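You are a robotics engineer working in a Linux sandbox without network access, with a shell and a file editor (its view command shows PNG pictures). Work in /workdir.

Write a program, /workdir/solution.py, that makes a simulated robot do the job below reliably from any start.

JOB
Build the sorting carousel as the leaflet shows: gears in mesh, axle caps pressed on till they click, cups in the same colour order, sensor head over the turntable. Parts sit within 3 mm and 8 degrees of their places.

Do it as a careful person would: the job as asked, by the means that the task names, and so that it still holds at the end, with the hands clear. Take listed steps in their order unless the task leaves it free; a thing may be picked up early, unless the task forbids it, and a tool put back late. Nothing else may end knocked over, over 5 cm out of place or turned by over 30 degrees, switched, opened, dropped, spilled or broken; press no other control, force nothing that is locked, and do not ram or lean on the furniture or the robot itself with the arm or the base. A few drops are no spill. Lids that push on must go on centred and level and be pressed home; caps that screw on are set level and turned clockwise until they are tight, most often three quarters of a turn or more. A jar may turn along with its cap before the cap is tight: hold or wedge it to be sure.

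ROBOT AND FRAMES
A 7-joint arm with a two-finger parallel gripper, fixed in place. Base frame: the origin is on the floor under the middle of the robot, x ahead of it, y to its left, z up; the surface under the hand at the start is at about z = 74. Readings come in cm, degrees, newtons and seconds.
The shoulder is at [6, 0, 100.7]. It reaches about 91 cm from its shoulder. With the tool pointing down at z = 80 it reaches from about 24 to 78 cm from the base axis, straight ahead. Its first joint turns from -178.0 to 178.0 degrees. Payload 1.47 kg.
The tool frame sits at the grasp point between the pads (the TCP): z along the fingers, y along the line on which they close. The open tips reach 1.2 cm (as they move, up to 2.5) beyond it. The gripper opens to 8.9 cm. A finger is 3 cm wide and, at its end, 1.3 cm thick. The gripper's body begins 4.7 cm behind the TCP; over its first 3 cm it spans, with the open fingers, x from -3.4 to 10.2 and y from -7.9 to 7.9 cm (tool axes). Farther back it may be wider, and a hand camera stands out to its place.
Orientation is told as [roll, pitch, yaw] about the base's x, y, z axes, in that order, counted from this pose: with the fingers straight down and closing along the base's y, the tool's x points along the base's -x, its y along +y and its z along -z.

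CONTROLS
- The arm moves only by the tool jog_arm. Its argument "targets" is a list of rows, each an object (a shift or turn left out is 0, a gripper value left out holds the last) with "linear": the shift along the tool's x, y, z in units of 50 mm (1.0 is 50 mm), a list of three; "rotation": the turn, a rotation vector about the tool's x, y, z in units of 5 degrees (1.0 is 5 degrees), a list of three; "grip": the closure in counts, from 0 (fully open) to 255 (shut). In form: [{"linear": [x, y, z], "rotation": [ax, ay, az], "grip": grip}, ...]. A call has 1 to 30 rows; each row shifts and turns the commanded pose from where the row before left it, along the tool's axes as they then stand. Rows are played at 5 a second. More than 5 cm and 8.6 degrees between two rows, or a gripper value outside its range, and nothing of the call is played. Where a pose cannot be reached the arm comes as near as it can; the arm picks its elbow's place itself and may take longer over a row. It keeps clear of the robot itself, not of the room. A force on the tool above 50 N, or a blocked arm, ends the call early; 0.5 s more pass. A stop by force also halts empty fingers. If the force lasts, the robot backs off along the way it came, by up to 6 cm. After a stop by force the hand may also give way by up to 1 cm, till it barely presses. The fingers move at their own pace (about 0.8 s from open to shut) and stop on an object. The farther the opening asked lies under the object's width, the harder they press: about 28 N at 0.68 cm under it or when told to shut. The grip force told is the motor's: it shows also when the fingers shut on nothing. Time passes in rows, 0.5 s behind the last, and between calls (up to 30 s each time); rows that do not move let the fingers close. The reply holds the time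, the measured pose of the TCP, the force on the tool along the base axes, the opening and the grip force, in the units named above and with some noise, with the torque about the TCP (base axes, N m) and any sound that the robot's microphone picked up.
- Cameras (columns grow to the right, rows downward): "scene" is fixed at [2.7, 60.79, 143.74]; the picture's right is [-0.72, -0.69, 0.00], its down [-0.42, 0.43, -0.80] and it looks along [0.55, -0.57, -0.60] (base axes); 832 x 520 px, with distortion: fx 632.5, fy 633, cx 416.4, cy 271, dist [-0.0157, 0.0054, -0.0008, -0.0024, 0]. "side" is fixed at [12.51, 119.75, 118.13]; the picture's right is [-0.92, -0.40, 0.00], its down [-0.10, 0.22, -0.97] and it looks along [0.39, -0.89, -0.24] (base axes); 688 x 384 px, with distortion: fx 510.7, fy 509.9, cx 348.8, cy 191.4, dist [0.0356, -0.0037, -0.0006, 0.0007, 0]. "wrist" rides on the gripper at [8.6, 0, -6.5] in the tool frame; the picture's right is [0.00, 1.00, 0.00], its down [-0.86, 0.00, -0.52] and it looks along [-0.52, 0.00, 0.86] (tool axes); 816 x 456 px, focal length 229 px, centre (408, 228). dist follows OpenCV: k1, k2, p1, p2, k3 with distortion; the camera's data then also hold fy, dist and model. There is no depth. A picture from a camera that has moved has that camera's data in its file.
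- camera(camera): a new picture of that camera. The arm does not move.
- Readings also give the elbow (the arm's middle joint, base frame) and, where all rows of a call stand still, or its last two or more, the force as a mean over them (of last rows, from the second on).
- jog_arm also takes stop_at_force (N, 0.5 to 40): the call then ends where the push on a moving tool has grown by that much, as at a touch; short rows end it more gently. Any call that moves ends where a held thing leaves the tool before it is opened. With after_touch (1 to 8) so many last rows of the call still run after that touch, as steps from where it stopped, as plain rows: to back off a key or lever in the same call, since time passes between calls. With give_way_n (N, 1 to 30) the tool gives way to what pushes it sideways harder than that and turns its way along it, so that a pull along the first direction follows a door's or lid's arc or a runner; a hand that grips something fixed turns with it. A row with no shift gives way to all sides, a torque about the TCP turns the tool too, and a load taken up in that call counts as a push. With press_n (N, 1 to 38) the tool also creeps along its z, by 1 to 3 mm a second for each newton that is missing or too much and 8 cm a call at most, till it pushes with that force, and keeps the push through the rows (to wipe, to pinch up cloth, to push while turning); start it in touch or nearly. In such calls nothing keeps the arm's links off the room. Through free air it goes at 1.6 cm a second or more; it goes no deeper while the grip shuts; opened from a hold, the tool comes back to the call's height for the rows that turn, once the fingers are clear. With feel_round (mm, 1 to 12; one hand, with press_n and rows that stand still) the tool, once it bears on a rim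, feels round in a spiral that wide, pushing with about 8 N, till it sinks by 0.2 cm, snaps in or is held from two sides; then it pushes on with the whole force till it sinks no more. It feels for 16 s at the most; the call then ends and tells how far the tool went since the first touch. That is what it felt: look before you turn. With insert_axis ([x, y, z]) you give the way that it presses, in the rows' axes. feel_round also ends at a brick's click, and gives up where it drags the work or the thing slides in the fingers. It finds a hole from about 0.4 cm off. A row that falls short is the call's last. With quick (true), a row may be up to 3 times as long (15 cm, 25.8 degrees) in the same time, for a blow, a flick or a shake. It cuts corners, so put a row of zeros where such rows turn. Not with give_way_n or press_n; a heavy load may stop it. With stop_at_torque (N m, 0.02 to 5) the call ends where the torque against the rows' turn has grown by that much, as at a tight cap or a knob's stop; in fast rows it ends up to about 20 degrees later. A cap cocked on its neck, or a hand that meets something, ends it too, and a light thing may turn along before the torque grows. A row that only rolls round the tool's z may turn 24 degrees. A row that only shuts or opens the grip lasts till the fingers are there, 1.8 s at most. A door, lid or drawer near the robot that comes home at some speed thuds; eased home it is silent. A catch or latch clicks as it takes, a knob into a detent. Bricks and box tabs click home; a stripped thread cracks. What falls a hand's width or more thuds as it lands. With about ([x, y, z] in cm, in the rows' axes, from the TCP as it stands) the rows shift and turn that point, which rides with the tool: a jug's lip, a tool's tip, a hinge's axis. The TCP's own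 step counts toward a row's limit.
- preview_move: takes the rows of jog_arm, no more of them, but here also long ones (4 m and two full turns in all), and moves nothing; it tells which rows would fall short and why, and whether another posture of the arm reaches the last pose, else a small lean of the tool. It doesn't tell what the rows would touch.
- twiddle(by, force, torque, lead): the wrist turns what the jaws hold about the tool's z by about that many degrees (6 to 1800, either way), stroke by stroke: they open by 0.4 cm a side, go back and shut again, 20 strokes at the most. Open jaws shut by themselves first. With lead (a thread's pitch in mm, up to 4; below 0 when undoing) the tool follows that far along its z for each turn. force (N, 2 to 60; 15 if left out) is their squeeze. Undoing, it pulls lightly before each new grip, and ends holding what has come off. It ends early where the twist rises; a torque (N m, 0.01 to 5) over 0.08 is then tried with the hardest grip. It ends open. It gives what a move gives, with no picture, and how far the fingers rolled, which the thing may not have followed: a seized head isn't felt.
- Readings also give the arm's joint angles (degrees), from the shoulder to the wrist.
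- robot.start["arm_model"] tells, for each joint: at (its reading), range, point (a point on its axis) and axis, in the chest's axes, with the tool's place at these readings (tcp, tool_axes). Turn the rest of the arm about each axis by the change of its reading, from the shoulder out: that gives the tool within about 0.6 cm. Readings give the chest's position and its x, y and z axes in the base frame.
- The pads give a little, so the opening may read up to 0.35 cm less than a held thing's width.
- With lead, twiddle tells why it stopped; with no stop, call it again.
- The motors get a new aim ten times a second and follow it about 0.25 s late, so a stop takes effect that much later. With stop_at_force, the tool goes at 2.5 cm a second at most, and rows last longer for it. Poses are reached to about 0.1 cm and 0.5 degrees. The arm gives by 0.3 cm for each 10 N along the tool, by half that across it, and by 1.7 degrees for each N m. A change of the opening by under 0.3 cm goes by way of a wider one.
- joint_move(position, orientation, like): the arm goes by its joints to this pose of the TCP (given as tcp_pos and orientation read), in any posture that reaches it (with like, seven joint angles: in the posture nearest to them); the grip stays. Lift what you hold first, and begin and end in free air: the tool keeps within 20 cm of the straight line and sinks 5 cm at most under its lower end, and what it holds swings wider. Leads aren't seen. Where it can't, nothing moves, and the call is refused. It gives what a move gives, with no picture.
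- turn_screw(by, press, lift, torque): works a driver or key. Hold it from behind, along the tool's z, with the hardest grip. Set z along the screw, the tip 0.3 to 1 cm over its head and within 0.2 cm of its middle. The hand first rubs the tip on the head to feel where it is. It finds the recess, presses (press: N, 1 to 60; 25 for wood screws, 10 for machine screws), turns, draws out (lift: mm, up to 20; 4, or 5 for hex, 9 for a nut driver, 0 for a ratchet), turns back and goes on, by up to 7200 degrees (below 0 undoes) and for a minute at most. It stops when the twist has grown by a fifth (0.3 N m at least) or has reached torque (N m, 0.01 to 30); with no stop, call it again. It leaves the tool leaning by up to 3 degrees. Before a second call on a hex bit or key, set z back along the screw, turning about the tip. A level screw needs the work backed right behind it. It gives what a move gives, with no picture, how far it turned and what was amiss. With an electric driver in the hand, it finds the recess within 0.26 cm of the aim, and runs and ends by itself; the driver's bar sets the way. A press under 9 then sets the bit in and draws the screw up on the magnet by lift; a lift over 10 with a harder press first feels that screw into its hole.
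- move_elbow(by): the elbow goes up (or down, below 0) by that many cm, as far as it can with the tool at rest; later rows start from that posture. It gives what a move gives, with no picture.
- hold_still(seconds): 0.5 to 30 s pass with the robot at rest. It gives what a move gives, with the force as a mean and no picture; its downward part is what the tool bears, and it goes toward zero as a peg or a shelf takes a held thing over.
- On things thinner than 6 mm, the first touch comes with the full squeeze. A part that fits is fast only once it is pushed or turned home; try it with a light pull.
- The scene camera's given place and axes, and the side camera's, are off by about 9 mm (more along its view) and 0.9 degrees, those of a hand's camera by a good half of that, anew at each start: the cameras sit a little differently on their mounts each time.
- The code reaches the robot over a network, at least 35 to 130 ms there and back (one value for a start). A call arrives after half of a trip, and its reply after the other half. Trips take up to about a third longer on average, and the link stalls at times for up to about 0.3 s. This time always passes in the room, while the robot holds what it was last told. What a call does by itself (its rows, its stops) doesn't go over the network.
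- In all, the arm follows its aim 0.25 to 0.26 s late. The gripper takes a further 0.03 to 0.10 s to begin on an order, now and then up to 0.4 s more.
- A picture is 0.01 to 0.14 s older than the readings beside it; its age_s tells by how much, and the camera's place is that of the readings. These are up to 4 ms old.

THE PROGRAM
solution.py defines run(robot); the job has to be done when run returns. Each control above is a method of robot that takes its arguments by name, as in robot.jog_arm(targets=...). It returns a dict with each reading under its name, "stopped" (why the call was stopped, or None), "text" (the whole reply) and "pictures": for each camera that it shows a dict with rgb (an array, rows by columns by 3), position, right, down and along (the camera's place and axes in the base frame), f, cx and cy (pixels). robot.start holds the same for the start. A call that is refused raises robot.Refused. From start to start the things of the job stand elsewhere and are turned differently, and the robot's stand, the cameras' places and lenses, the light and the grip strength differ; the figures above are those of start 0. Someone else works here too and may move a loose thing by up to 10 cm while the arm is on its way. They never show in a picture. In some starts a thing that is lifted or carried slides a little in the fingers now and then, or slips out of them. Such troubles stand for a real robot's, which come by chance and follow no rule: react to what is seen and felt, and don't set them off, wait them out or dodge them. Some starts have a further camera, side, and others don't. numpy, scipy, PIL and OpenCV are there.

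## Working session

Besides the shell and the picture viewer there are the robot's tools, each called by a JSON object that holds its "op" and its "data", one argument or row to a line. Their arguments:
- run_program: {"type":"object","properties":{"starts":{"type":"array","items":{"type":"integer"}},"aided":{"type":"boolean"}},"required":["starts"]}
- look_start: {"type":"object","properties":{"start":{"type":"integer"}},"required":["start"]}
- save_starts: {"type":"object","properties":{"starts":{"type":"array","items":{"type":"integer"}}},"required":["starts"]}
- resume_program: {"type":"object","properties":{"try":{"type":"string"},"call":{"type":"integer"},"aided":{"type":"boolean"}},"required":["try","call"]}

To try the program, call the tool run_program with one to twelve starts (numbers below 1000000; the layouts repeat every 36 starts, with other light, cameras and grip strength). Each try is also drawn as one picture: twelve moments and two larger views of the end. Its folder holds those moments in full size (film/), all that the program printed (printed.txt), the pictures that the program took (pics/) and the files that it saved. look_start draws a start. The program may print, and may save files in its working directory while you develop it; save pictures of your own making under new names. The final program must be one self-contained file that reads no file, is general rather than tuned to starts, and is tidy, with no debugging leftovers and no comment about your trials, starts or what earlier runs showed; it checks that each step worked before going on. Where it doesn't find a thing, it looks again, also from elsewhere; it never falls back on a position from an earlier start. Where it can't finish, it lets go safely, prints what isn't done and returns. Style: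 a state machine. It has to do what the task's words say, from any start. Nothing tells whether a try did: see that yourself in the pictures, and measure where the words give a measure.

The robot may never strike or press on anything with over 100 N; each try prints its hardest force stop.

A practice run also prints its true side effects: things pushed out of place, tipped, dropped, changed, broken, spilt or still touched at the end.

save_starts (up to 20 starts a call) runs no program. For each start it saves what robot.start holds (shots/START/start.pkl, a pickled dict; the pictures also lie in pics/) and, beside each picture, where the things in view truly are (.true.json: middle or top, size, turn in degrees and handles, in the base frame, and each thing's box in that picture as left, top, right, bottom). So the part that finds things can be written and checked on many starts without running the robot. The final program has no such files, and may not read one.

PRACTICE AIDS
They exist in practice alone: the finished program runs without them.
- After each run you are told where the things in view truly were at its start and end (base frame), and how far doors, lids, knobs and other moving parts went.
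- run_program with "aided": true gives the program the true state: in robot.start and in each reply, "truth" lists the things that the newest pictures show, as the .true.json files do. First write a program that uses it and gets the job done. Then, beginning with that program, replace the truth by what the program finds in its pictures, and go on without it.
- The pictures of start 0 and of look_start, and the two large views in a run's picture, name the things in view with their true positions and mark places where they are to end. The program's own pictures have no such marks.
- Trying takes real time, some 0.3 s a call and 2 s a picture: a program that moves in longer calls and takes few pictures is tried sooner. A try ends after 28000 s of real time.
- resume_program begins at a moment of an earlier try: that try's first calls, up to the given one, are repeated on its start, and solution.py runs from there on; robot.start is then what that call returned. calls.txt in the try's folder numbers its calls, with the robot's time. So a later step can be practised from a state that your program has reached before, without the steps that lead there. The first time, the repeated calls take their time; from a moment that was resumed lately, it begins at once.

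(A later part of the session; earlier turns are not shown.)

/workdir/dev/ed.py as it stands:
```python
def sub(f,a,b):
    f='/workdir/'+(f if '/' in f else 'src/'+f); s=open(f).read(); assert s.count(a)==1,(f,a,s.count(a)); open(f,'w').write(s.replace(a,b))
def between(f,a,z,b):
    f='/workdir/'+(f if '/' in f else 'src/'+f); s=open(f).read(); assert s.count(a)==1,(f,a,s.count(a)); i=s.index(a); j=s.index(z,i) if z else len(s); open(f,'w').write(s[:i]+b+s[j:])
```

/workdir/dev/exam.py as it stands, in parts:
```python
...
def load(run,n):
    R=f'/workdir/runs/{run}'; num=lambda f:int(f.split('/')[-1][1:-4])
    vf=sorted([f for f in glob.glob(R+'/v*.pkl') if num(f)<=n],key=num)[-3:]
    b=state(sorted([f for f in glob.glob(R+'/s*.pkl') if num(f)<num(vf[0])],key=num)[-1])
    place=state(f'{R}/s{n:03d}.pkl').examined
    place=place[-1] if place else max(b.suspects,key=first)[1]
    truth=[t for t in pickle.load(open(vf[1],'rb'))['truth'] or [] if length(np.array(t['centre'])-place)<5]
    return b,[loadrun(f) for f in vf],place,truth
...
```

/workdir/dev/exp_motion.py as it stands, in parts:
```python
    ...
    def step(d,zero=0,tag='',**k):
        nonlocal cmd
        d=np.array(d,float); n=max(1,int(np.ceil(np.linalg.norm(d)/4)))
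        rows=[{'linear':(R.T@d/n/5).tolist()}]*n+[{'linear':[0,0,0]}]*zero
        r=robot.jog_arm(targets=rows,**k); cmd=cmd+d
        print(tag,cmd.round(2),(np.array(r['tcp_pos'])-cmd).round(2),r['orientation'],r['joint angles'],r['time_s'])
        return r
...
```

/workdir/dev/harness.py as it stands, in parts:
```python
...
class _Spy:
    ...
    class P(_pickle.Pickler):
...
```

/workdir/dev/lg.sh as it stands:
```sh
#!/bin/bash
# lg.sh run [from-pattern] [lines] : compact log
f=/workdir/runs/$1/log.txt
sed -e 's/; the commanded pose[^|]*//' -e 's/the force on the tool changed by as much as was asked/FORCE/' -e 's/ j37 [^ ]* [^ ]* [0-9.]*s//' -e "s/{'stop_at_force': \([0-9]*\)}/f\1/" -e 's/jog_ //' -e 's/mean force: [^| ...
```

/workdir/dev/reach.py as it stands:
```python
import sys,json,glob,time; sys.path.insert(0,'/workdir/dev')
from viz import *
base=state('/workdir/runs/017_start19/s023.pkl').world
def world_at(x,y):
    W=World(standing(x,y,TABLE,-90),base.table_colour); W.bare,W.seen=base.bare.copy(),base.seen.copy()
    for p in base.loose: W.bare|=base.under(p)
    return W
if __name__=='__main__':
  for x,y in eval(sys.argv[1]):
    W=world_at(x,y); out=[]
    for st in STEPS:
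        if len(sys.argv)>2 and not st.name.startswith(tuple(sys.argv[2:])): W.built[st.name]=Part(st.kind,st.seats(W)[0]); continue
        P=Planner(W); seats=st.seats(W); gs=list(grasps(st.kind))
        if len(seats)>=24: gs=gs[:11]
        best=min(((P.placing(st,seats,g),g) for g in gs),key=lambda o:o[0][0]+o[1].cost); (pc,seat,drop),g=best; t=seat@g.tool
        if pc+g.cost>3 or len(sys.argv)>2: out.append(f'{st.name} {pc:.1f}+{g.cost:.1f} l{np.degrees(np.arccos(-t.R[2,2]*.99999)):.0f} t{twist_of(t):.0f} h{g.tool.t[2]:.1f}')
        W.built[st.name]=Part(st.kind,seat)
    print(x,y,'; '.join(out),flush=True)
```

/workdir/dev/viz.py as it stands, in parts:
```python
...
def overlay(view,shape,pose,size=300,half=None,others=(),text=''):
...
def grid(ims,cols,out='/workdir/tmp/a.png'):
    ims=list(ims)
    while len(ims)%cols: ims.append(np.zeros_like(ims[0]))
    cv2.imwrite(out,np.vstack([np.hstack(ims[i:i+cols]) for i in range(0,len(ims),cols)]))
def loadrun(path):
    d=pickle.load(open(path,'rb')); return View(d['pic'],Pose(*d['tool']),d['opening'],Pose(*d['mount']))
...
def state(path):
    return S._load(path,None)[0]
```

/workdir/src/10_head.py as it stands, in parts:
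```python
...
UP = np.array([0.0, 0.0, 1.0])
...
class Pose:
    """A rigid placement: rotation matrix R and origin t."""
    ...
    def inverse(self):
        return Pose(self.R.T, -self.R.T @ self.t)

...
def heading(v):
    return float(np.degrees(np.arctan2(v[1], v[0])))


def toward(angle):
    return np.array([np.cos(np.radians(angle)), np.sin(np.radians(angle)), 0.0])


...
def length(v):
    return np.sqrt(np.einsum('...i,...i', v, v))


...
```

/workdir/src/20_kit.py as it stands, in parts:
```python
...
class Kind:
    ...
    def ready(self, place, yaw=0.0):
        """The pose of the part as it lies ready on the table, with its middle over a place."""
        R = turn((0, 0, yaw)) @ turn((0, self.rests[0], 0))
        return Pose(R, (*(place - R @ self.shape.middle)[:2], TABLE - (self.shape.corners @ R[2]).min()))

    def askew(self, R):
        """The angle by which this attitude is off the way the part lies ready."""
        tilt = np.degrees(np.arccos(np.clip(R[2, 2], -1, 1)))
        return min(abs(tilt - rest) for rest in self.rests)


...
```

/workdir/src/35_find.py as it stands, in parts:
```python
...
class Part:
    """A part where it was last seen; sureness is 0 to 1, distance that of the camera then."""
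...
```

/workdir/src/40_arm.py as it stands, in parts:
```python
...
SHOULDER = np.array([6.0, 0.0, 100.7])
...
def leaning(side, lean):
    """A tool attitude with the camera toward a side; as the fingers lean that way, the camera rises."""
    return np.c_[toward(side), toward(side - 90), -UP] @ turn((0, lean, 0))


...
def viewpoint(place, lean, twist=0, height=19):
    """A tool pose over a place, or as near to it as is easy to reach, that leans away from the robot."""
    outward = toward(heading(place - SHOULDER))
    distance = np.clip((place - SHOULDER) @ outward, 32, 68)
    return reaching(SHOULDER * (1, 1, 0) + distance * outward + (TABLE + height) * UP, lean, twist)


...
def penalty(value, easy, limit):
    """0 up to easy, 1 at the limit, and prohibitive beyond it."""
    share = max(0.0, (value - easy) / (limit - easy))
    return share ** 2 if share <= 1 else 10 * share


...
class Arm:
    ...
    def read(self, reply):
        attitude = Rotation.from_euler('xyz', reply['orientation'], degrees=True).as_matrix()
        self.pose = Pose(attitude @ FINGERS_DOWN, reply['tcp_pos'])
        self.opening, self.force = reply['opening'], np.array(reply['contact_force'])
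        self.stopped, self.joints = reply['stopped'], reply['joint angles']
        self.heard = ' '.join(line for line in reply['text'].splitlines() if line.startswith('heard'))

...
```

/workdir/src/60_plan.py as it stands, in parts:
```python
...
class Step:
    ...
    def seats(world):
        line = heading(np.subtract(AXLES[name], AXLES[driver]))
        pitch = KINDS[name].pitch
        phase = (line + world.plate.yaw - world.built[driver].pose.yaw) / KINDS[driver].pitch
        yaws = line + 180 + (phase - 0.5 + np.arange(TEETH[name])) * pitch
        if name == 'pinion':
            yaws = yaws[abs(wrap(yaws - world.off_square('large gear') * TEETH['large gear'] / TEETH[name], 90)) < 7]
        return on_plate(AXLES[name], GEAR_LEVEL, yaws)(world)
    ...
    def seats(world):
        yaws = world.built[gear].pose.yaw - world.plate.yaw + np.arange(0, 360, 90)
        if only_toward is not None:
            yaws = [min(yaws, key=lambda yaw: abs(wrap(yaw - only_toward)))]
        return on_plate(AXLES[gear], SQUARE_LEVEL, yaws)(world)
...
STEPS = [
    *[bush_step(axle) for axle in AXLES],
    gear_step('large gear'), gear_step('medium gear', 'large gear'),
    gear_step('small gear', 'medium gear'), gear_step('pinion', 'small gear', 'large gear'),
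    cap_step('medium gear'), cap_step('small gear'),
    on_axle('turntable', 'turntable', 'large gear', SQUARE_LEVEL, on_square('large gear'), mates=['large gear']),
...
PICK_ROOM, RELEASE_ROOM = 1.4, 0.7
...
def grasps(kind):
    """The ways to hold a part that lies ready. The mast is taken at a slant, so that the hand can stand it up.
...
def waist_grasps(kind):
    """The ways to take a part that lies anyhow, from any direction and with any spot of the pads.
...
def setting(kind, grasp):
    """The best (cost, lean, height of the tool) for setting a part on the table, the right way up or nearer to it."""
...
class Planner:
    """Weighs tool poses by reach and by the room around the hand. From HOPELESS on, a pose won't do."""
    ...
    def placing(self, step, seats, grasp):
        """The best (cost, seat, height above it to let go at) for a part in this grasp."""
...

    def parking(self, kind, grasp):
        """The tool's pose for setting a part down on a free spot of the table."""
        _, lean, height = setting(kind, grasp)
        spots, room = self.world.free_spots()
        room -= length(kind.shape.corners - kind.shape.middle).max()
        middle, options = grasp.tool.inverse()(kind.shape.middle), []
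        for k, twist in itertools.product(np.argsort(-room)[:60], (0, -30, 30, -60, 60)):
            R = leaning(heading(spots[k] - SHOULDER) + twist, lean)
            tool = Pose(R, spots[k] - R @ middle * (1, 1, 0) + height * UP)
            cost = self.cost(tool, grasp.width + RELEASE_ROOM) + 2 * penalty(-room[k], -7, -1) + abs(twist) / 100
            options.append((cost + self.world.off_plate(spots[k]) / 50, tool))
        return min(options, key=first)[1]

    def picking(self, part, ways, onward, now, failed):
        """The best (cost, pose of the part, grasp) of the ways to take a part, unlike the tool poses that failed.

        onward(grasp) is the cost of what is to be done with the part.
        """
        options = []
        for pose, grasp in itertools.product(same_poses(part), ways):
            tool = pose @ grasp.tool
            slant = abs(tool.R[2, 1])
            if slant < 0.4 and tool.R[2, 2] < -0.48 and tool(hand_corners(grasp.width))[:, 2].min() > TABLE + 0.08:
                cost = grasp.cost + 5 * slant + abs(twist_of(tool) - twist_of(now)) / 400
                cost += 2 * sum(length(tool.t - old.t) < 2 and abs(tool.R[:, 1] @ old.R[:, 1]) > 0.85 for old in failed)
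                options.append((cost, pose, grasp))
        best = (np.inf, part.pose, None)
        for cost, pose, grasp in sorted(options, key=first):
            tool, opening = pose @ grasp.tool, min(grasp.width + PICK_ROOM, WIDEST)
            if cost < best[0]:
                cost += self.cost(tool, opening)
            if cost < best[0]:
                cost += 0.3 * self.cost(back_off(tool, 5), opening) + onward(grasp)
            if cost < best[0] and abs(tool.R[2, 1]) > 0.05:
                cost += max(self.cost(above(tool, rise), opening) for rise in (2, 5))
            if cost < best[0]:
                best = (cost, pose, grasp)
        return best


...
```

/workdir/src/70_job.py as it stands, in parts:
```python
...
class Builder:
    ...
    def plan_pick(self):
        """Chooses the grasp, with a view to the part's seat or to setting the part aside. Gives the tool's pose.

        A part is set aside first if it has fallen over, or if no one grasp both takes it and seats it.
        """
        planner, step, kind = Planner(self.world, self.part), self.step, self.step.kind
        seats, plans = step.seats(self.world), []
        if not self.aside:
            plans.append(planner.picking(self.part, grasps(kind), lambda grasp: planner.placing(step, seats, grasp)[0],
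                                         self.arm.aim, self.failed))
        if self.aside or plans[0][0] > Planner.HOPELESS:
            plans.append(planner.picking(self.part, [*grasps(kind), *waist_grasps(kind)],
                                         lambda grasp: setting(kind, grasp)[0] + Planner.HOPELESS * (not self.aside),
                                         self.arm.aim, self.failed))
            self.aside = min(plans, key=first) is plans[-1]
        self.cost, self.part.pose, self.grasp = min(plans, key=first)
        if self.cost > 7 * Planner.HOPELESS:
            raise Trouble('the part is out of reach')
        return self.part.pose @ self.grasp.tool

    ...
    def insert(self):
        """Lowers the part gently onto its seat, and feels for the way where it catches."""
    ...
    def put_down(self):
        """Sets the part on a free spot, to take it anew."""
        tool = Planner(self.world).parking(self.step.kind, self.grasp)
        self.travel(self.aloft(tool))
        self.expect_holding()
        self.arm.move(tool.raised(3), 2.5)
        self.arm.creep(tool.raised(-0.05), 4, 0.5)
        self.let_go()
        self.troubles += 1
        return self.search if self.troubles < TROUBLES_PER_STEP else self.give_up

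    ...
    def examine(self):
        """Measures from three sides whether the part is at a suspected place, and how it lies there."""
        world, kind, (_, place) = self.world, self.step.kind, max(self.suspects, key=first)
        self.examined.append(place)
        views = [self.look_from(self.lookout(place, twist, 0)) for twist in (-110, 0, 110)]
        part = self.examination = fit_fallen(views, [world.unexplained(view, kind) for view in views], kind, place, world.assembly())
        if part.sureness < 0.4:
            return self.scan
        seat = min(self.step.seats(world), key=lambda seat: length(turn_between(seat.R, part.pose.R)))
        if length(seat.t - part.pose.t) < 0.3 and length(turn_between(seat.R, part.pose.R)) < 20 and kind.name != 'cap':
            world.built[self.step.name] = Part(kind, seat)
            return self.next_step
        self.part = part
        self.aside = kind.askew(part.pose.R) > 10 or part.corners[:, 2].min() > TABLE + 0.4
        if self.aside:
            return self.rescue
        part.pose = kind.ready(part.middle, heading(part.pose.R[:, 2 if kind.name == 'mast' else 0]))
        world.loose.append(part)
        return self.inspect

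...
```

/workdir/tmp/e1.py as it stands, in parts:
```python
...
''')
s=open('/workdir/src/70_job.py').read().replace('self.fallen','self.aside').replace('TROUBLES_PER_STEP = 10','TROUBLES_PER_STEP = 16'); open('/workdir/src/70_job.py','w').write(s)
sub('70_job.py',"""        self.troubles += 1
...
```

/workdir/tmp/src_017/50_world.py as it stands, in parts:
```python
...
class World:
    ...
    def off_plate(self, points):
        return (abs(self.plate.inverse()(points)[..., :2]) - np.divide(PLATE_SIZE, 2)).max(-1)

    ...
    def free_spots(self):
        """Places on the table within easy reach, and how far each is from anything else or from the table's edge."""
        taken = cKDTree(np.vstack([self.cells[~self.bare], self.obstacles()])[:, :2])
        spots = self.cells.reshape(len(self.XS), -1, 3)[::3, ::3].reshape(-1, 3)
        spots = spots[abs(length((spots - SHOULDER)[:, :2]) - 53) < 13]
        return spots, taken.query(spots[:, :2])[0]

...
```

```bash
cd /workdir && cat > tmp/t3.py <<'E'
import sys; sys.path.insert(0,'/workdir/dev')
from reach import *
rng=np.random.default_rng(int(sys.argv[1]))
for x,y in eval(sys.argv[2]):
    W=world_at(x,y); out=[]
    for st in STEPS[:-2]: W.built[st.name]=Part(st.kind,st.seats(W)[0])
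    st=STEPS[-2]; k=st.kind; P=Planner(W); seats=st.seats(W)
    for i in range(12):
        at=W.plate((rng.uniform(-35,45),rng.uniform(-22,-10),0)); part=Part(k,k.ready(at,rng.uniform(0,360)))
        now=viewpoint(W.plate.t,0)
        c,pose,g=P.picking(part,grasps(k),lambda g:P.placing(st,seats,g)[0],now,[]); t=pose@g.tool
        s=f'{c:.1f}/l{np.degrees(np.arccos(-t.R[2,2])):.0f}/p{P.placing(st,seats,g)[0]:.1f}'
        if c>6:
            c2,pose,g=P.picking(part,[*grasps(k),*waist_grasps(k)],lambda g:setting(k,g)[0],now,[])
            tool=P.parking(k,g); new=tool@g.tool.inverse()
            part=Part(k,k.ready(new(k.shape.middle),heading(new.R[:,2])))
            c3,pose,g=P.picking(part,grasps(k),lambda g:P.placing(st,seats,g)[0],now,[])
            s+=f'[aside {c2:.1f} then {c3:.1f}]'
        out.append(s)
    print(x,y,' '.join(out),flush=True)
E
(python tmp/t3.py 1 "[(71,9.6),(66,9.6)]" > tmp/o1 2>&1 & python tmp/t3.py 2 "[(71,4.6),(71,-0.4)]" > tmp/o2 2>&1; wait); cat tmp/o1 tmp/o2
python - <<'E'
import json,glob
out=[]
for n in range(24):
    fs=glob.glob(f'/workdir/shots/{n}/**/*.true.json',recursive=True)
    for f in fs[:3]:
        d=json.load(open(f)); d=d if isinstance(d,list) else d.get('things',d)
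        p=[t for t in d if 'plate' in str(t.get('name',''))]
        if p: out.append((n,p[0].get('middle') or p[0].get('top'))); break
print(out)
E
```

```text
71 9.6 1.6/l60/p0.0 15.4/l35/p13.4[aside 1.4 then 21.3] 1.8/l60/p0.0 1.5/l60/p0.0 1.4/l60/p0.0 2.0/l60/p0.0 1.5/l60/p0.0 1.9/l60/p0.0 1.5/l60/p0.0 2.0/l60/p0.0 2.1/l60/p0.0 16.6/l35/p13.4[aside 1.3 then 21.3]
66 9.6 1.3/l60/p0.5 1.3/l60/p0.5 2.1/l60/p0.5 1.8/l60/p0.5 1.7/l60/p0.5 2.0/l60/p0.5 1.7/l60/p0.5 12.4/l55/p10.8[aside 1.2 then 1.7] 13.0/l45/p11.3[aside 0.9 then 1.7] 1.7/l60/p0.5 1.7/l60/p0.5 2.0/l60/p0.5
71 4.6 1.6/l60/p0.0 1.4/l60/p0.0 1.6/l60/p0.0 1.6/l60/p0.0 2.0/l60/p0.0 3.3/l55/p1.7 1.8/l60/p0.0 2.1/l60/p0.0 2.0/l60/p0.0 1.8/l60/p0.0 1.5/l60/p0.0 16.9/l35/p14.6[aside 1.3 then 21.3]
71 -0.4 1.7/l60/p0.4 1.6/l60/p0.4 1.3/l60/p0.4 1.5/l60/p0.4 1.7/l60/p0.4 1.4/l60/p0.4 1.8/l55/p0.8 1.4/l60/p0.4 15.9/l55/p0.8[aside 1.4 then 17.9] 1.5/l60/p0.4 1.7/l60/p0.4 18.6/l35/p16.0[aside 1.3 then 17.6]
[]
```

```bash
cd /workdir && cat > tmp/t4.py <<'E'
import sys; sys.path.insert(0,'/workdir/dev')
from reach import *
W=world_at(71,9.6)
for st in STEPS[:-2]: W.built[st.name]=Part(st.kind,st.seats(W)[0])
st=STEPS[-2]; k=st.kind; P=Planner(W); seats=st.seats(W)
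now=viewpoint(W.plate.t,0)
for g in list(grasps(k))[:12]: print(round(P.placing(st,seats,g)[0],1),end=' ')
print()
for r in (40,45,50,55,60,66):
  row=''
  for tw in range(0,180,15):
    at=SHOULDER+r*toward(-25); part=Part(k,k.ready(at,-25+tw))
    c,pose,g=P.picking(part,grasps(k),lambda g:P.placing(st,seats,g)[0],now,[])
    row+=f'{c:6.1f}'
  print(r,row)
g=list(waist_grasps(k))[0]
part=Part(k,k.ready(W.plate((30,-15,0)),80))
c2,pose,g=P.picking(part,[*grasps(k),*waist_grasps(k)],lambda g:setting(k,g)[0],now,[])
t=P.parking(k,g); new=t@g.tool.inverse(); print(t.t,new(k.shape.middle),heading(new.R[:,2]))
E
python tmp/t4.py; python - <<'E'
import json,glob
f=glob.glob('/workdir/shots/3/**/*.true.json',recursive=True)[0]; print(open(f).read()[:400])
E
```

```text
22.9 0.0 0.0 26.3 11.4 1.7 32.8 13.3 11.7 39.1 39.2 13.4 
40   26.9  21.1  13.4   3.8   2.1   2.0   2.0   2.0   2.1   3.8  13.4  21.1
45   23.7  14.0   3.9   2.0   1.9   1.8   1.8   1.8   1.9   2.0   3.9  14.0
50   21.3  13.9   2.1   1.8   1.7   1.6   1.6   1.6   1.7   1.8   2.1  13.9
55   15.3  13.4   1.9   1.6   1.5   1.7   1.5   1.5   1.5   1.6   1.9  13.4
60   16.5   3.8   1.7   1.4   1.5  14.3   1.3   1.3   1.4   1.4   1.7   3.8
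66   16.7   2.1   1.4   1.3  13.3  16.4   8.9   1.2   1.2   1.2   1.4   2.1
[58.275 33.168 77.026] [59.  34.6 74.7] -116.8622848403338
{"time_s": 0.0, "things": [{"name": "large gear", "centre": [65.9, -31.7, 75.9], "size": [8.5, 8.5, 3.8], "yaw": -150.0, "tilt": 0, "foot_top_z": [74.0, 77.8], "box": [226, 262, 268, 293]}, {"name": "medium gear", "centre": [54.8, -35.7, 74.5], "size": [5.5, 5.5, 1.0], "yaw": 31.0, "tilt": 0, "foot_top_z": [74.0, 75.0], "box": [189, 224, 223, 249]}, {"name": "small gear", "centre": [37.4, -50.1, 7
```

```bash
cd /workdir && cat dev/ed.py | head -20 && python - <<'E'
import sys; sys.path.insert(0,'dev')
from ed import *
between('src/60_plan.py','    def parking(self, kind, grasp):','    def picking(', '''    def parking(self, step, grasp):
        """The tool's pose for setting a part down on a free spot of the table, from which it can go to its seat."""
        kind = step.kind
        _, lean, height = setting(kind, grasp)
        spots, room = self.world.free_spots()
        room -= length(kind.shape.corners - kind.shape.middle).max()

        def at_spot(k, twist):
            R = leaning(heading(spots[k] - SHOULDER) + twist, lean)
            tool = Pose(R, spots[k] - R @ grasp.tool.inverse()(kind.shape.middle) * (1, 1, 0) + height * UP)
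            cost = self.cost(tool, grasp.width + RELEASE_ROOM) + 2 * penalty(-room[k], -7, -1) + abs(twist) / 100
            return cost + self.world.off_plate(spots[k]) / 50, tool

        options = sorted((min((at_spot(k, twist) for k in np.argsort(-room)[:60]), key=first)
                          for twist in (0, -30, 30, -60, 60)), key=first)
        for cost, tool in options:
            parked = Part(kind, kind.settled(tool @ grasp.tool.inverse()))
            if cost < self.HOPELESS and self.fetching(step, parked, tool)[0] < self.HOPELESS:
                return tool
        return options[0][1]

    def fetching(self, step, part, now, failed=()):
        """The best way to take a part that lies ready and to seat it."""
        seats = step.seats(self.world)
        return self.picking(part, grasps(part.kind), lambda grasp: self.placing(step, seats, grasp)[0], now, failed)

''')
sub('src/20_kit.py','''    def askew(self, R):''','''    def settled(self, pose):
        """The pose in which a part that is nearly the right way up lies on the table."""
        return self.ready(pose(self.shape.middle), heading(pose.R[:, 2 if self.rests[0] else 0]))

    def askew(self, R):''')
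sub('src/70_job.py','''kind.ready(part.middle, heading(part.pose.R[:, 2 if kind.name == 'mast' else 0]))''','kind.settled(part.pose)')
sub('src/70_job.py','parking(self.step.kind, self.grasp)','parking(self.step, self.grasp)')
sub('src/70_job.py','''        planner, step, kind = Planner(self.world, self.part), self.step, self.step.kind
        seats, plans = step.seats(self.world), []
        if not self.aside:
            plans.append(planner.picking(self.part, grasps(kind), lambda grasp: planner.placing(step, seats, grasp)[0],
                                         self.arm.aim, self.failed))
''','''        planner, kind = Planner(self.world, self.part), self.step.kind
        plans = [] if self.aside else [planner.fetching(self.step, self.part, self.arm.aim, self.failed)]
''')
E
grep -n "def picking" -B3 src/60_plan.py; dev/build.sh '{}'; sed -i 's/P.parking(k,g)/P.parking(st,g)/' tmp/t3.py; (python tmp/t3.py 1 "[(71,9.6)]" > tmp/o1 2>&1 & python tmp/t3.py 2 "[(71,4.6),(71,-0.4)]" > tmp/o2 2>&1; wait); cat tmp/o1 tmp/o2
python - <<'E'
import json,glob
out=[]
for n in range(24):
    for f in glob.glob(f'/workdir/shots/{n}/**/*.true.json',recursive=True):
        p=[t for t in json.load(open(f))['things'] if 'plate' in t['name']]
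        if p: out.append((n,*p[0]['centre'][:2],p[0]['yaw'])); break
print(out)
E
```

```text
def sub(f,a,b):
    f='/workdir/'+(f if '/' in f else 'src/'+f); s=open(f).read(); assert s.count(a)==1,(f,a,s.count(a)); open(f,'w').write(s.replace(a,b))
def between(f,a,z,b):
    f='/workdir/'+(f if '/' in f else 'src/'+f); s=open(f).read(); assert s.count(a)==1,(f,a,s.count(a)); i=s.index(a); j=s.index(z,i) if z else len(s); open(f,'w').write(s[:i]+b+s[j:])
210-        seats = step.seats(self.world)
211-        return self.picking(part, grasps(part.kind), lambda grasp: self.placing(step, seats, grasp)[0], now, failed)
212-
213:    def picking(self, part, ways, onward, now, failed):
71 9.6 1.6/l60/p0.0 15.4/l35/p13.4[aside 1.4 then 2.1] 1.8/l60/p0.0 1.5/l60/p0.0 1.4/l60/p0.0 2.0/l60/p0.0 1.5/l60/p0.0 1.9/l60/p0.0 1.5/l60/p0.0 2.0/l60/p0.0 2.1/l60/p0.0 16.6/l35/p13.4[aside 1.3 then 2.1]
71 4.6 1.6/l60/p0.0 1.4/l60/p0.0 1.6/l60/p0.0 1.6/l60/p0.0 2.0/l60/p0.0 3.3/l55/p1.7 1.8/l60/p0.0 2.1/l60/p0.0 2.0/l60/p0.0 1.8/l60/p0.0 1.5/l60/p0.0 16.9/l35/p14.6[aside 1.3 then 2.0]
71 -0.4 1.7/l60/p0.4 1.6/l60/p0.4 1.3/l60/p0.4 1.5/l60/p0.4 1.7/l60/p0.4 1.4/l60/p0.4 1.8/l55/p0.8 1.4/l60/p0.4 15.9/l55/p0.8[aside 1.4 then 1.8] 1.5/l60/p0.4 1.7/l60/p0.4 18.6/l35/p16.0[aside 1.3 then 1.4]
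[]
```

{"op": "run_program", "data": {
  "starts": [11,14]
}}

```text
start 11: the program ran to its end; ended at 1043 s after 407 calls; force stops 0; side effects: none; picture: runs/019_start11/film.png
truly, at the start (base frame, cm): large gear middle [70.0, -13.7, 75.9], turned 136.0 degrees; medium gear middle [72.6, -24.8, 74.5], turned -110.0 degrees; small gear middle [48.0, -31.3, 74.5], turned 77.0 degrees; pinion middle [51.9, -17.4, 75.9], turned -170.0 degrees; brass bush middle [44.4, 10.5, 74.7], turned -46.0 degrees; brass bush middle [48.3, 26.0, 74.7], turned 20.0 degrees; brass bush middle [48.5, -12.0, 74.7], turned -145.0 degrees; brass bush middle [56.9, -8.5, 74.7], turned 139.0 degrees; turntable middle [69.9, 34.5, 75.5], turned -161.0 degrees; red sorting cup middle [50.4, 37.4, 75.2], turned 80.0 degrees; green sorting cup middle [53.3, 10.4, 75.2], turned 159.0 degrees; blue sorting cup middle [41.8, 26.9, 75.2], turned 51.0 degrees; yellow sorting cup middle [50.3, 49.5, 75.2], turned 114.0 degrees; crank handle middle [45.7, 20.1, 75.8], turned 151.0 degrees; square mast middle [47.1, -3.1, 74.7], turned 12.0 degrees; sensor head middle [55.7, -29.5, 75.2], turned 114.0 degrees
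truly, at the end (base frame, cm): large gear middle [66.0, 13.2, 78.3], turned 90.0 degrees; medium gear middle [64.0, 7.0, 76.9], turned 160.0 degrees; small gear middle [67.0, 3.6, 76.9], turned 19.0 degrees; pinion middle [65.3, 0.3, 78.3], turned 176.0 degrees; brass bush middle [65.3, 0.3, 75.7], turned -70.0 degrees; brass bush middle [67.0, 3.6, 75.7], turned 7.0 degrees; brass bush middle [64.0, 7.0, 75.7], turned -145.0 degrees; brass bush middle [66.0, 13.2, 75.7], turned 88.0 degrees; turntable middle [66.0, 13.2, 80.8], turned 90.0 degrees; red sorting cup middle [69.1, 10.1, 81.0], turned -11.0 degrees; green sorting cup middle [69.1, 16.2, 81.0], turned -171.0 degrees; blue sorting cup middle [63.0, 16.1, 81.0], turned -32.0 degrees; yellow sorting cup middle [63.0, 10.2, 81.0], turned 138.0 degrees; crank handle middle [63.8, 0.4, 81.1], turned 176.0 degrees; square mast middle [66.0, 21.7, 80.1], turned -180.0 degrees; sensor head middle [66.1, 19.5, 84.5], turned -90.0 degrees
large gear: the part does not go home
blue cup: the arm did not get there (stopped in row 16: the held thing left the tool; the commanded pose is now the measured one)
yellow cup: the arm did not get there (stopped in row 17: the held thing left the tool; the commanded pose is now the measured one)
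The carousel is built.
real 1047 calls 406

start 14: the program ran to its end; ended at 916 s after 383 calls; force stops 0; side effects: none; picture: runs/019_start14/film.png
truly, at the start (base frame, cm): large gear middle [58.8, -13.8, 75.9], turned 154.0 degrees; medium gear middle [75.9, -40.8, 74.5], turned 67.0 degrees; small gear middle [59.5, -27.1, 74.5], turned 12.0 degrees; pinion middle [48.1, -24.2, 75.9], turned -52.0 degrees; brass bush middle [50.3, 11.3, 74.7], turned 105.0 degrees; brass bush middle [49.3, -35.3, 74.7], turned 127.0 degrees; brass bush middle [60.1, -4.2, 74.7], turned 150.0 degrees; brass bush middle [46.4, -14.7, 74.7], turned -34.0 degrees; turntable middle [82.5, 26.1, 75.5], turned -56.0 degrees; red sorting cup middle [54.6, 17.5, 75.2], turned -72.0 degrees; green sorting cup middle [58.4, 7.1, 75.2], turned -123.0 degrees; blue sorting cup middle [67.7, 15.5, 75.2], turned -13.0 degrees; yellow sorting cup middle [55.1, 26.6, 75.2], turned -73.0 degrees; crank handle middle [56.2, -47.3, 75.8], turned -66.0 degrees; square mast middle [60.2, -37.6, 74.7], turned 28.0 degrees; sensor head middle [69.8, -24.8, 75.2], turned -74.0 degrees
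truly, at the end (base frame, cm): large gear middle [71.0, -1.9, 78.3], turned -1.0 degrees; medium gear middle [69.0, -8.0, 76.9], turned 178.0 degrees; small gear middle [72.0, -11.4, 76.9], turned -27.0 degrees; pinion middle [70.2, -14.7, 78.3], turned 175.0 degrees; brass bush middle [69.0, -8.0, 75.7], turned 21.0 degrees; brass bush middle [72.0, -11.4, 75.7], turned 83.0 degrees; brass bush middle [71.0, -1.8, 75.7], turned -155.0 degrees; brass bush middle [70.3, -14.7, 75.7], turned -47.0 degrees; turntable middle [71.0, -1.9, 80.8], turned -91.0 degrees; red sorting cup middle [73.9, -4.9, 81.0], turned 17.0 degrees; green sorting cup middle [74.1, 1.1, 81.0], turned 116.0 degrees; blue sorting cup middle [68.1, 1.2, 81.0], turned -73.0 degrees; yellow sorting cup middle [67.9, -4.8, 81.0], turned -61.0 degrees; crank handle middle [68.8, -14.5, 81.1], turned 175.0 degrees; square mast middle [71.0, 6.6, 80.1], turned 180.0 degrees; sensor head middle [71.0, 4.3, 84.5], turned -90.0 degrees
The carousel is built.
real 893 calls 382
```

```bash
cd /workdir && dev/sum.sh 019_start11 019_start14 | cut -c1-330
```

```text
== 019_start11
calibrate [None] ->11 cpu 2.4 match 0.95 [ 0.55 -0.9 0.08 0.01 -0.14 0.32 0.11 0.09 -1.16] plate [66.05 9.6 74. ] -89.92
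bush large: <survey23> A0.75/c2.69/l10 C#30 c2.16 0.66/0.77 g1.19 K#36 [0.89 0.85 0.61]
bush medium: A0.96/c0.94/l0 C#43 c1.01 0.76/0.81 g0.09 K#50 [0.84 0.34 0.5]
bush small: A0.97/c0.94/l0 C#58 c0.83 0.76/0.79 g0.19 K#65 [0.84 0.58 0.45]
bush pinion: A0.96/c0.94/l0 C#73 c0.97 0.68/0.75 g0.21 K#79 [0.85 0.72 0.6]
large: A0.82/c0.13/l0 C#87 c0.00 0.22/0.43 FEEL FEEL FEEL g0.59 !!the part does not go home!! <put_down99> E#107 0.79/a0/z0.00 A0.80/c0.13/l0 C#115 c0.00 0.80/0.81 g-0.02 K#121 [0.89 0.89 0.24]
medium: I0.91/0.0 A0.98/c0.93/l10 C#130 c0.02 0.90/0.91 g-0.02 K#136 [0.97 0.96 0.31]
small: I0.97/-0.0 A0.93/c2.59/l0 C#146 c1.79 0.95/0.95 g0.01 K#152 [0.96 0.96 0.28]
pinion: I0.98/-0.1,0.90/0.1 A0.81/c0.41/l0 C#163 c0.27 0.79/0.88 g-0.03 K#172 [0.78 0.77 0.35]
cap medium: A1.00/c1.46/l0 C#179 c1.92 0.98/1.00 g0.10 s-0.02 K#189 [0.99 0.98 0.38]
cap small: A1.00/c1.46/l0 C#197 c1.25 0.89/0.87 g0.10 s-0.02 K#207 [0.79 0.26 0.35]
turntable: I0.86/-0.0 A0.85/c0.70/l10 C#216 c0.00 0.75/0.76 g0.01 K#223 [0.85 0.84 0.35]
crank: I0.78/-0.2 A0.85/c0.72/l0 C#232 c0.51 0.85/0.84 FEEL g0.02 K#242 [0.78 0.77 0.35]
cap large: A0.94/c1.27/l10 C#249 c0.68 1.00/1.00 g0.03 s-0.05 K#259 [0.93 0.93 0.32]
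cap pinion: A1.00/c0.86/l0 C#266 c0.82 1.00/1.00 g0.11 s0.02 K#275 [0.49 0.46 0.46]
red cup: I0.82/-0.2 A0.83/c0.91/l0 C#285 c0.60 0.72/0.73 g0.04 K#292 [0.91 0.89 0.36]
green cup: I0.78/-0.5 A0.78/c0.91/l0 C#301 c0.64 0.72/0.74 g0.04 K#307 [0.91 0.91 0.41]
blue cup: I0.72/0.2 A0.91/c0.91/l0 C#316 c0.55 0.72/0.74 !!the arm did not get there (stopped in ro!! E#327 0.75/a0/z0.00 I0.71/0.1 A0.79/c0.91/l0 C#336 c0.77 0.73/0.72 g0.01 K#342 [0.77 0.76 0.23]
yellow cup: I0.62/-0.4 A0.90/c0.91/l0 C#350 c0.48 0.73/0.72 !!the arm did not get there (stopped in ro!! E#361 0.91/a0/zcup] I0.63/0.0 A0.92/c0.91/l0 C#370 c0.68 0.88/0.93 g0.04 K#376 [0.8 0.79 0.22]
mast: A0.97/c1.80/l60 C#384 c0.55 0.88/0.93 g0.15 K#390 [0.93 0.91 0.88]
sensor head: A0.97/c0.44/l0 C#398 c0.00 0.77/0.87 g0.05 K#404 [0.96 0.9 0.4]
 <finish406>
== 019_start14
calibrate [None] ->11 cpu 2.3 match 0.86 [-0.08 0.11 -3.18 0.12 0.02 0.94 -0.23 0.04 -0.45] plate [70.92 -5.39 74. ] -90.18
bush large: <survey23> A0.81/c2.69/l10 C#30 c2.00 0.54/0.64 g1.26 K#36 [0.88 0.54 0.57]
bush medium: A0.86/c0.94/l0 C#44 c0.91 0.70/0.74 g0.13 K#50 [0.91 0.86 0.36]
bush small: A0.87/c0.94/l0 C#57 c0.78 0.48/0.74 g0.14 K#63 [0.81 0.52 0.62]
bush pinion: A1.00/c0.94/l0 C#71 c1.04 0.73/0.72 g0.33 K#79 [0.54 0.35 0.45]
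large: A0.74/c0.13/l0 C#87 c0.00 0.72/0.72 g-0.00 K#96 [0.85 0.85 0.22]
medium: I0.84/-0.0 A0.98/c2.99/l24 C#106 c0.00 0.83/0.85 g-0.02 K#115 [0.98 0.98 0.26]
small: I0.91/-0.2 A0.91/c2.77/l10 C#124 c2.40 0.78/0.78 g-0.02 K#131 [0.93 0.92 0.31]
pinion: I0.86/-0.1,0.84/-0.1 E#143 0.74/a0/z0.00 I0.85/-0.0,0.86/0.0 A0.73/c0.16/l0 C#153 c0.02 0.77/0.88 g-0.01 K#163 [0.71 0.67 0.35]
cap medium: A0.99/c2.00/l10 C#171 c1.35 0.97/0.98 g0.06 s-0.06 K#182 [0.93 0.29 0.32]
cap small: A1.00/c1.46/l0 C#190 c1.37 0.67/0.74 g0.09 s-0.02 K#200 [0.56 0.21 0.27]
turntable: I0.82/0.1 A0.88/c2.65/l24 C#209 c0.00 0.77/0.77 g0.00 K#217 [0.8 0.8 0.79]
crank: I0.70/-1.1 A0.82/c0.74/l0 C#227 c0.41 0.56/0.72 C#229 c1.05 0.60/0.62 g0.33 K#239 [0.43 0.53 0.34 0.64 0.58 0.42]
cap large: A0.91/c1.28/l10 C#248 c0.48 0.90/0.92 g0.12 s0.00 K#260 [0.97 0.96 0.17]
cap pinion: A0.91/c2.47/l17 C#267 c1.06 0.66/0.68 g0.11 s0.04 K#279 [0.0 0.04 0.12]
red cup: I0.76/-0.0 A0.77/c0.93/l0 C#289 c0.65 0.64/0.70 g0.04 K#297 [0.85 0.77 0.26]
green cup: I0.69/0.0 A0.74/c0.92/l0 C#307 c0.56 0.68/0.76 g0.04 K#313 [0.64 0.52 0.28]
blue cup: I0.64/-0.0 A0.78/c0.91/l0 C#323 c0.52 0.49/0.69 g0.01 K#332 [0.74 0.71 0.19]
yellow cup: I0.61/0.2 A0.83/c0.91/l0 C#341 c0.37 0.67/0.73 g0.08 K#349 [0.84 0.82 0.17]
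mast: A0.95/c0.53/l55 C#357 c0.05 0.67/0.73 g0.08 K#363 [0.74 0.76 0.7]
sensor head: A0.81/c2.16/l10 C#372 c0.06 0.68/0.81 g0.04 K#380 [0.94 0.91 0.09]
 <finish382>
```

View /workdir/runs/019_start11/film.png

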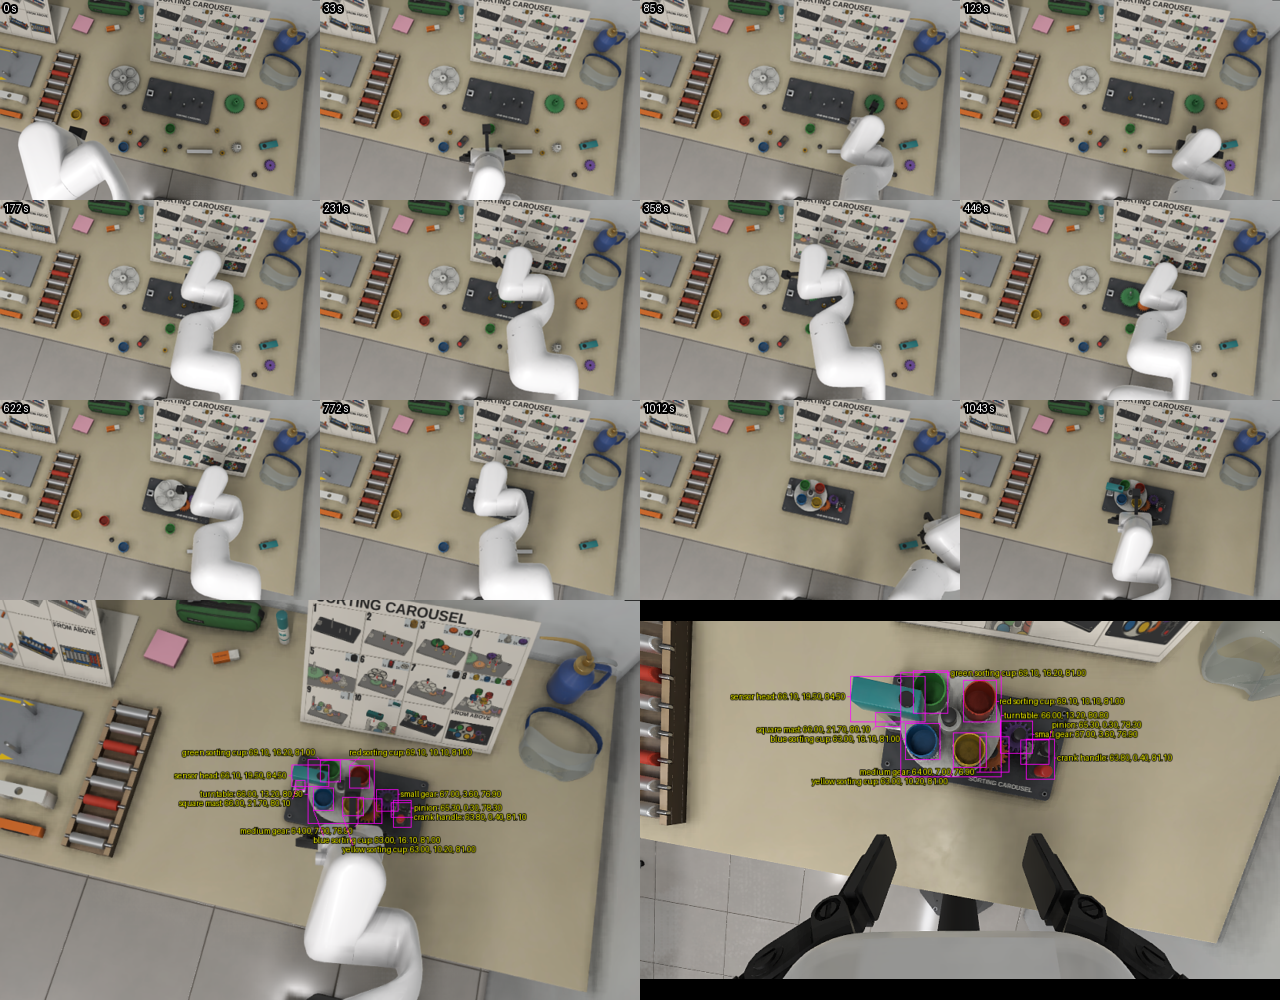

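```bash
cd /workdir && sed -n 1,60p dev/viz.py; dev/lg.sh 019_start11 "approach \[large" 22 220; dev/lg.sh 019_start14 "carry \[cap for the pinion" 16 220
```

```text
import sys; sys.path.insert(0,'/workdir'); sys.path.insert(0,'/workdir/dev')
import pickle, numpy as np, cv2
import solution as S
from solution import *
np.set_printoptions(suppress=True,linewidth=200,precision=3)
def mkview(pic,mount,opening=8.87):
    C=Rotation.from_matrix(np.stack([pic['right'],pic['down'],pic['along']],1)).as_matrix()
    return View(pic,Pose(C,pic['position'])@GIVEN_MOUNT.inverse(),opening,mount)
def loadv(run,names,mount): return [mkview(pickle.load(open(f'{run}/{n}.pkl','rb'))['pic'],mount) for n in names]
def overlay(view,shape,pose,size=300,half=None,others=(),text=''):
    own,nrm,sh=view.edges(shape,pose,others)
    px=view.project(pose(shape.corners)); c=(px.min(0)+px.max(0))/2; half=half or min(300,np.ptp(px,axis=0).max()/2*1.15+4)
    k=size/2/half
    M=np.array([[k,0,size/2-k*c[0]],[0,k,size/2-k*c[1]]])
    im=cv2.warpAffine(view.rgb,M,(size,size),flags=cv2.INTER_CUBIC).clip(0,255).astype(np.uint8)[:,:,::-1].copy()
    if len(own):
        q=view.project(pose(own)); m,w,_=view.nearest_edges(q,nrm,sh,1.5)
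        for p,mm,ww in zip(q*k+M[:,2],m,w):
            cv2.circle(im,tuple((p*16).astype(int)),12,(255,255,0) if abs(mm)<.8 and ww>.25 else (255,0,255),-1,cv2.LINE_AA,4)
    cv2.putText(im,text,(2,12),0,0.4,(0,0,255),1,cv2.LINE_AA)
    return im
def grid(ims,cols,out='/workdir/tmp/a.png'):
    ims=list(ims)
    while len(ims)%cols: ims.append(np.zeros_like(ims[0]))
    cv2.imwrite(out,np.vstack([np.hstack(ims[i:i+cols]) for i in range(0,len(ims),cols)]))
def loadrun(path):
    d=pickle.load(open(path,'rb')); return View(d['pic'],Pose(*d['tool']),d['opening'],Pose(*d['mount']))
def crop(view,point,half=80,size=400,text=''):
    c=view.project(np.array(point,float)); k=size/2/half
    M=np.array([[k,0,size/2-k*c[0]],[0,k,size/2-k*c[1]]])
    im=cv2.warpAffine(view.rgb,M,(size,size),flags=cv2.INTER_CUBIC).clip(0,255).astype(np.uint8)[:,:,::-1].copy()
    cv2.putText(im,text,(2,12),0,0.4,(0,0,255),1,cv2.LINE_AA); return im
def state(path):
    return S._load(path,None)[0]
approach [large gear] ->81 cpu 5.3 [ 69.99 -13.7 75.9 ] yaw 45.9 sure 0.82 cost 0.13 lean 0 twist 107
#82 3 t 220.4 [69.97, -13.66, 81.67] err [-0.02 0.04 -0.02] F [0.1, -0.5, -0.5] o 3.97 
#83 10 f8 t 223.0 [70.02, -13.69, 77.77] err [ 0.03 0.01 -0.02] F [-0.9, 0.6, 0.3] o 3.97 
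#84 1 t 224.2 [70.03, -13.69, 77.8] err [0.02 0.01 0.03] F [-0.1, -1.2, 0.5] o 2.41 
#85 30 t 231.2 [66.94, 6.27, 88.35] err [-0.11 -0.05 -0.05] F [-0.5, 0.8, -0.5] o 2.41 
#86 10 t 233.8 [66.14, 13.08, 88.43] err [ 0.09 -0.02 0.03] F [0.2, 0.2, -0.4] o 2.38 
carry [large gear] ->87 cpu 3.2 cost 0.00 drop 0 twist -93 still 0.22 n=514 [0.02 0. 0. 0.01 1.09] slid 0.43 [-0.03 -0. 0.56 0.27]
#88 4 t 238.0 [66.02, 13.1, 87.52] err [-0.03 -0. -0.03] F [0.0, -0.1, -0.3] o 2.38 
#89 27 f7 t 243.8 [66.04, 13.13, 80.82] err [0.01 0.03 0.8 ] F [-0.6, 0.7, 0.5] o 2.38 stopped in row 26: FORCE
#90 5 f11 t 245.4 [66.04, 13.13, 80.82] err [-0.01 0.01 0.83] F [-1.1, 0.1, 1.1] o 2.38 stopped in row 5: FORCE
#91 3 {'press_n': 12, 'feel_round': 4} t 253.8 [66.0, 13.11, 80.8] err [-0.06 -0.02 0.01] F [-0.5, 0.4, 1.0] o 2.38 mean force: [-1.54, 0.46, 7.46] | the tool went since the first touch: [-0.05, -0.03, -0.02] | stopped i
#92 3 {'press_n': 12, 'feel_round': 4} t 261.3 [65.95, 13.12, 80.8] err [-0.06 0.02 0.03] F [-0.5, 0.0, 0.2] o 2.38 mean force: [-1.73, 0.11, 7.31] | the tool went since the first touch: [-0.06, -0.02, -0.01] | stopped i
#93 3 {'press_n': 12, 'feel_round': 4} t 268.8 [65.95, 13.11, 80.79] err [-0.01 -0.01 -0. ] F [-0.7, 0.5, 1.0] o 2.4 mean force: [-1.43, -0.01, 7.29] | the tool went since the first touch: [-0.03, -0.02, -0.01] | stopped
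insert [large gear] ->93 cpu 0.1 gap 0.59
TROUBLE the part does not go home
recover [large gear] ->93 cpu 0.0 
#94 25 t 276.2 [63.12, -16.43, 88.46] err [ 0.06 -0.03 0.06] F [-0.3, -1.2, 0.1] o 2.4 
#95 6 t 278.0 [63.01, -16.36, 80.72] err [-0.05 0.04 -0.08] F [-0.1, -0.7, -0.1] o 2.4 
#96 8 f4 t 280.1 [63.12, -16.41, 78.43] err [ 0.06 -0.01 0.68] F [-0.1, -0.4, 0.0] o 2.35 stopped in row 8: FORCE
#97 1 t 281.1 [63.02, -16.43, 78.41] err [-0.1 -0.03 -0.02] F [0.2, -0.2, 0.6] o 3.25 
#98 7 t 283.1 [63.01, -16.42, 87.13] err [-0.11 -0.02 0.02] F [0.0, -0.6, 0.2] o 3.25 
#99 1 t 284.5 [63.01, -16.43, 87.14] err [-0.05 -0.02 0.02] F [-0.2, -0.1, -0.5] o 8.86 
put_down [large gear] ->99 cpu 1.9 
carry [cap for the pinion] ->267 cpu 1.6 cost 1.06 drop 0 twist 2 still 0.66 n=61 [0.02 0.01 0.03 0.02 0. ] slid 0.68 [-0.06 -0.01 0.06 -0.34]
#268 5 t 688.0 [70.15, -14.66, 84.81] err [ 0.17 0.03 -0.04] F [0.5, -0.4, -1.1] o 1.81 
#269 3 t 689.2 [70.03, -14.78, 84.85] err [ 0.05 -0.09 0. ] F [0.1, 0.2, 0.7] o 1.81 
#270 2 t 690.3 [69.97, -14.68, 84.83] err [-0.01 0.01 -0.02] F [-0.4, -0.8, -0.3] o 1.81 
#271 7 f7 t 692.3 [70.0, -14.66, 83.61] err [0.02 0.02 0.3 ] F [0.2, 0.0, 4.5] o 1.81 
insert [cap for the pinion] ->271 cpu 0.0 gap 0.11
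#272 3 t 693.5 [70.02, -14.66, 83.6] err [0.04 0.02 0.49] F [-1.2, 0.6, 6.3] o 1.81 
#273 3 t 694.7 [70.07, -14.69, 83.58] err [ 0.09 -0.01 0.67] F [-1.8, 0.8, 9.9] o 1.81 
#274 3 t 695.9 [70.04, -14.66, 83.54] err [0.06 0.02 0.83] F [-2.3, 0.9, 11.8] o 1.81 heard: snap
#275 5 t 697.5 [70.05, -14.66, 83.54] err [0.01 0. 0. ] F [0.2, -0.7, 0.4] o 1.81 
snap [cap for the pinion] ->275 cpu 0.0 gap 0.04
#276 1 t 698.5 [70.04, -14.66, 83.52] err [-0. -0.01 -0.01] F [-0.1, 0.0, 1.2] o 2.5 
#277 5 t 700.1 [70.01, -14.67, 88.15] err [-0.03 -0.02 0.03] F [-0.3, -0.5, -0.1] o 2.5 
#278 1 t 701.5 [70.02, -14.68, 88.13] err [-0.01 -0.02 -0.01] F [0.1, -0.3, -0.2] o 8.89 
check [cap for the pinion] ->279 cpu 0.3 match [0.0, 0.04, 0.12] n=136 [-0. -0. -0. -0. -0.01 0. ]
#280 8 t 704.5 [65.82, -1.77, 87.71] err [-0.12 -0.05 -0.07] F [0.4, -0.7, -0.6] o 8.89 
inspect [red cup] ->281 cpu 2.1 match 0.76/-0.0
```

```bash
cd /workdir && cat > tmp/t5.py <<'E'
import sys; sys.path.insert(0,'/workdir/dev')
from viz import *
R='/workdir/runs/019_start11/'
b=state(R+'s087.pkl'); v=loadrun(R+'v087.pkl'); k=b.step.kind
ims=[overlay(v,k.shape,f.pose,420,text=f'{f.match:.2f}') for f in b.in_hand]
R='/workdir/runs/019_start14/'
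b=state(R+'s279.pkl'); v=loadrun(R+'v279.pkl'); k=b.step.kind
ims.append(overlay(v,k.shape,b.seat,420,half=70))
grid(ims,3)
E
python tmp/t5.py
```

```text
(no output)
```

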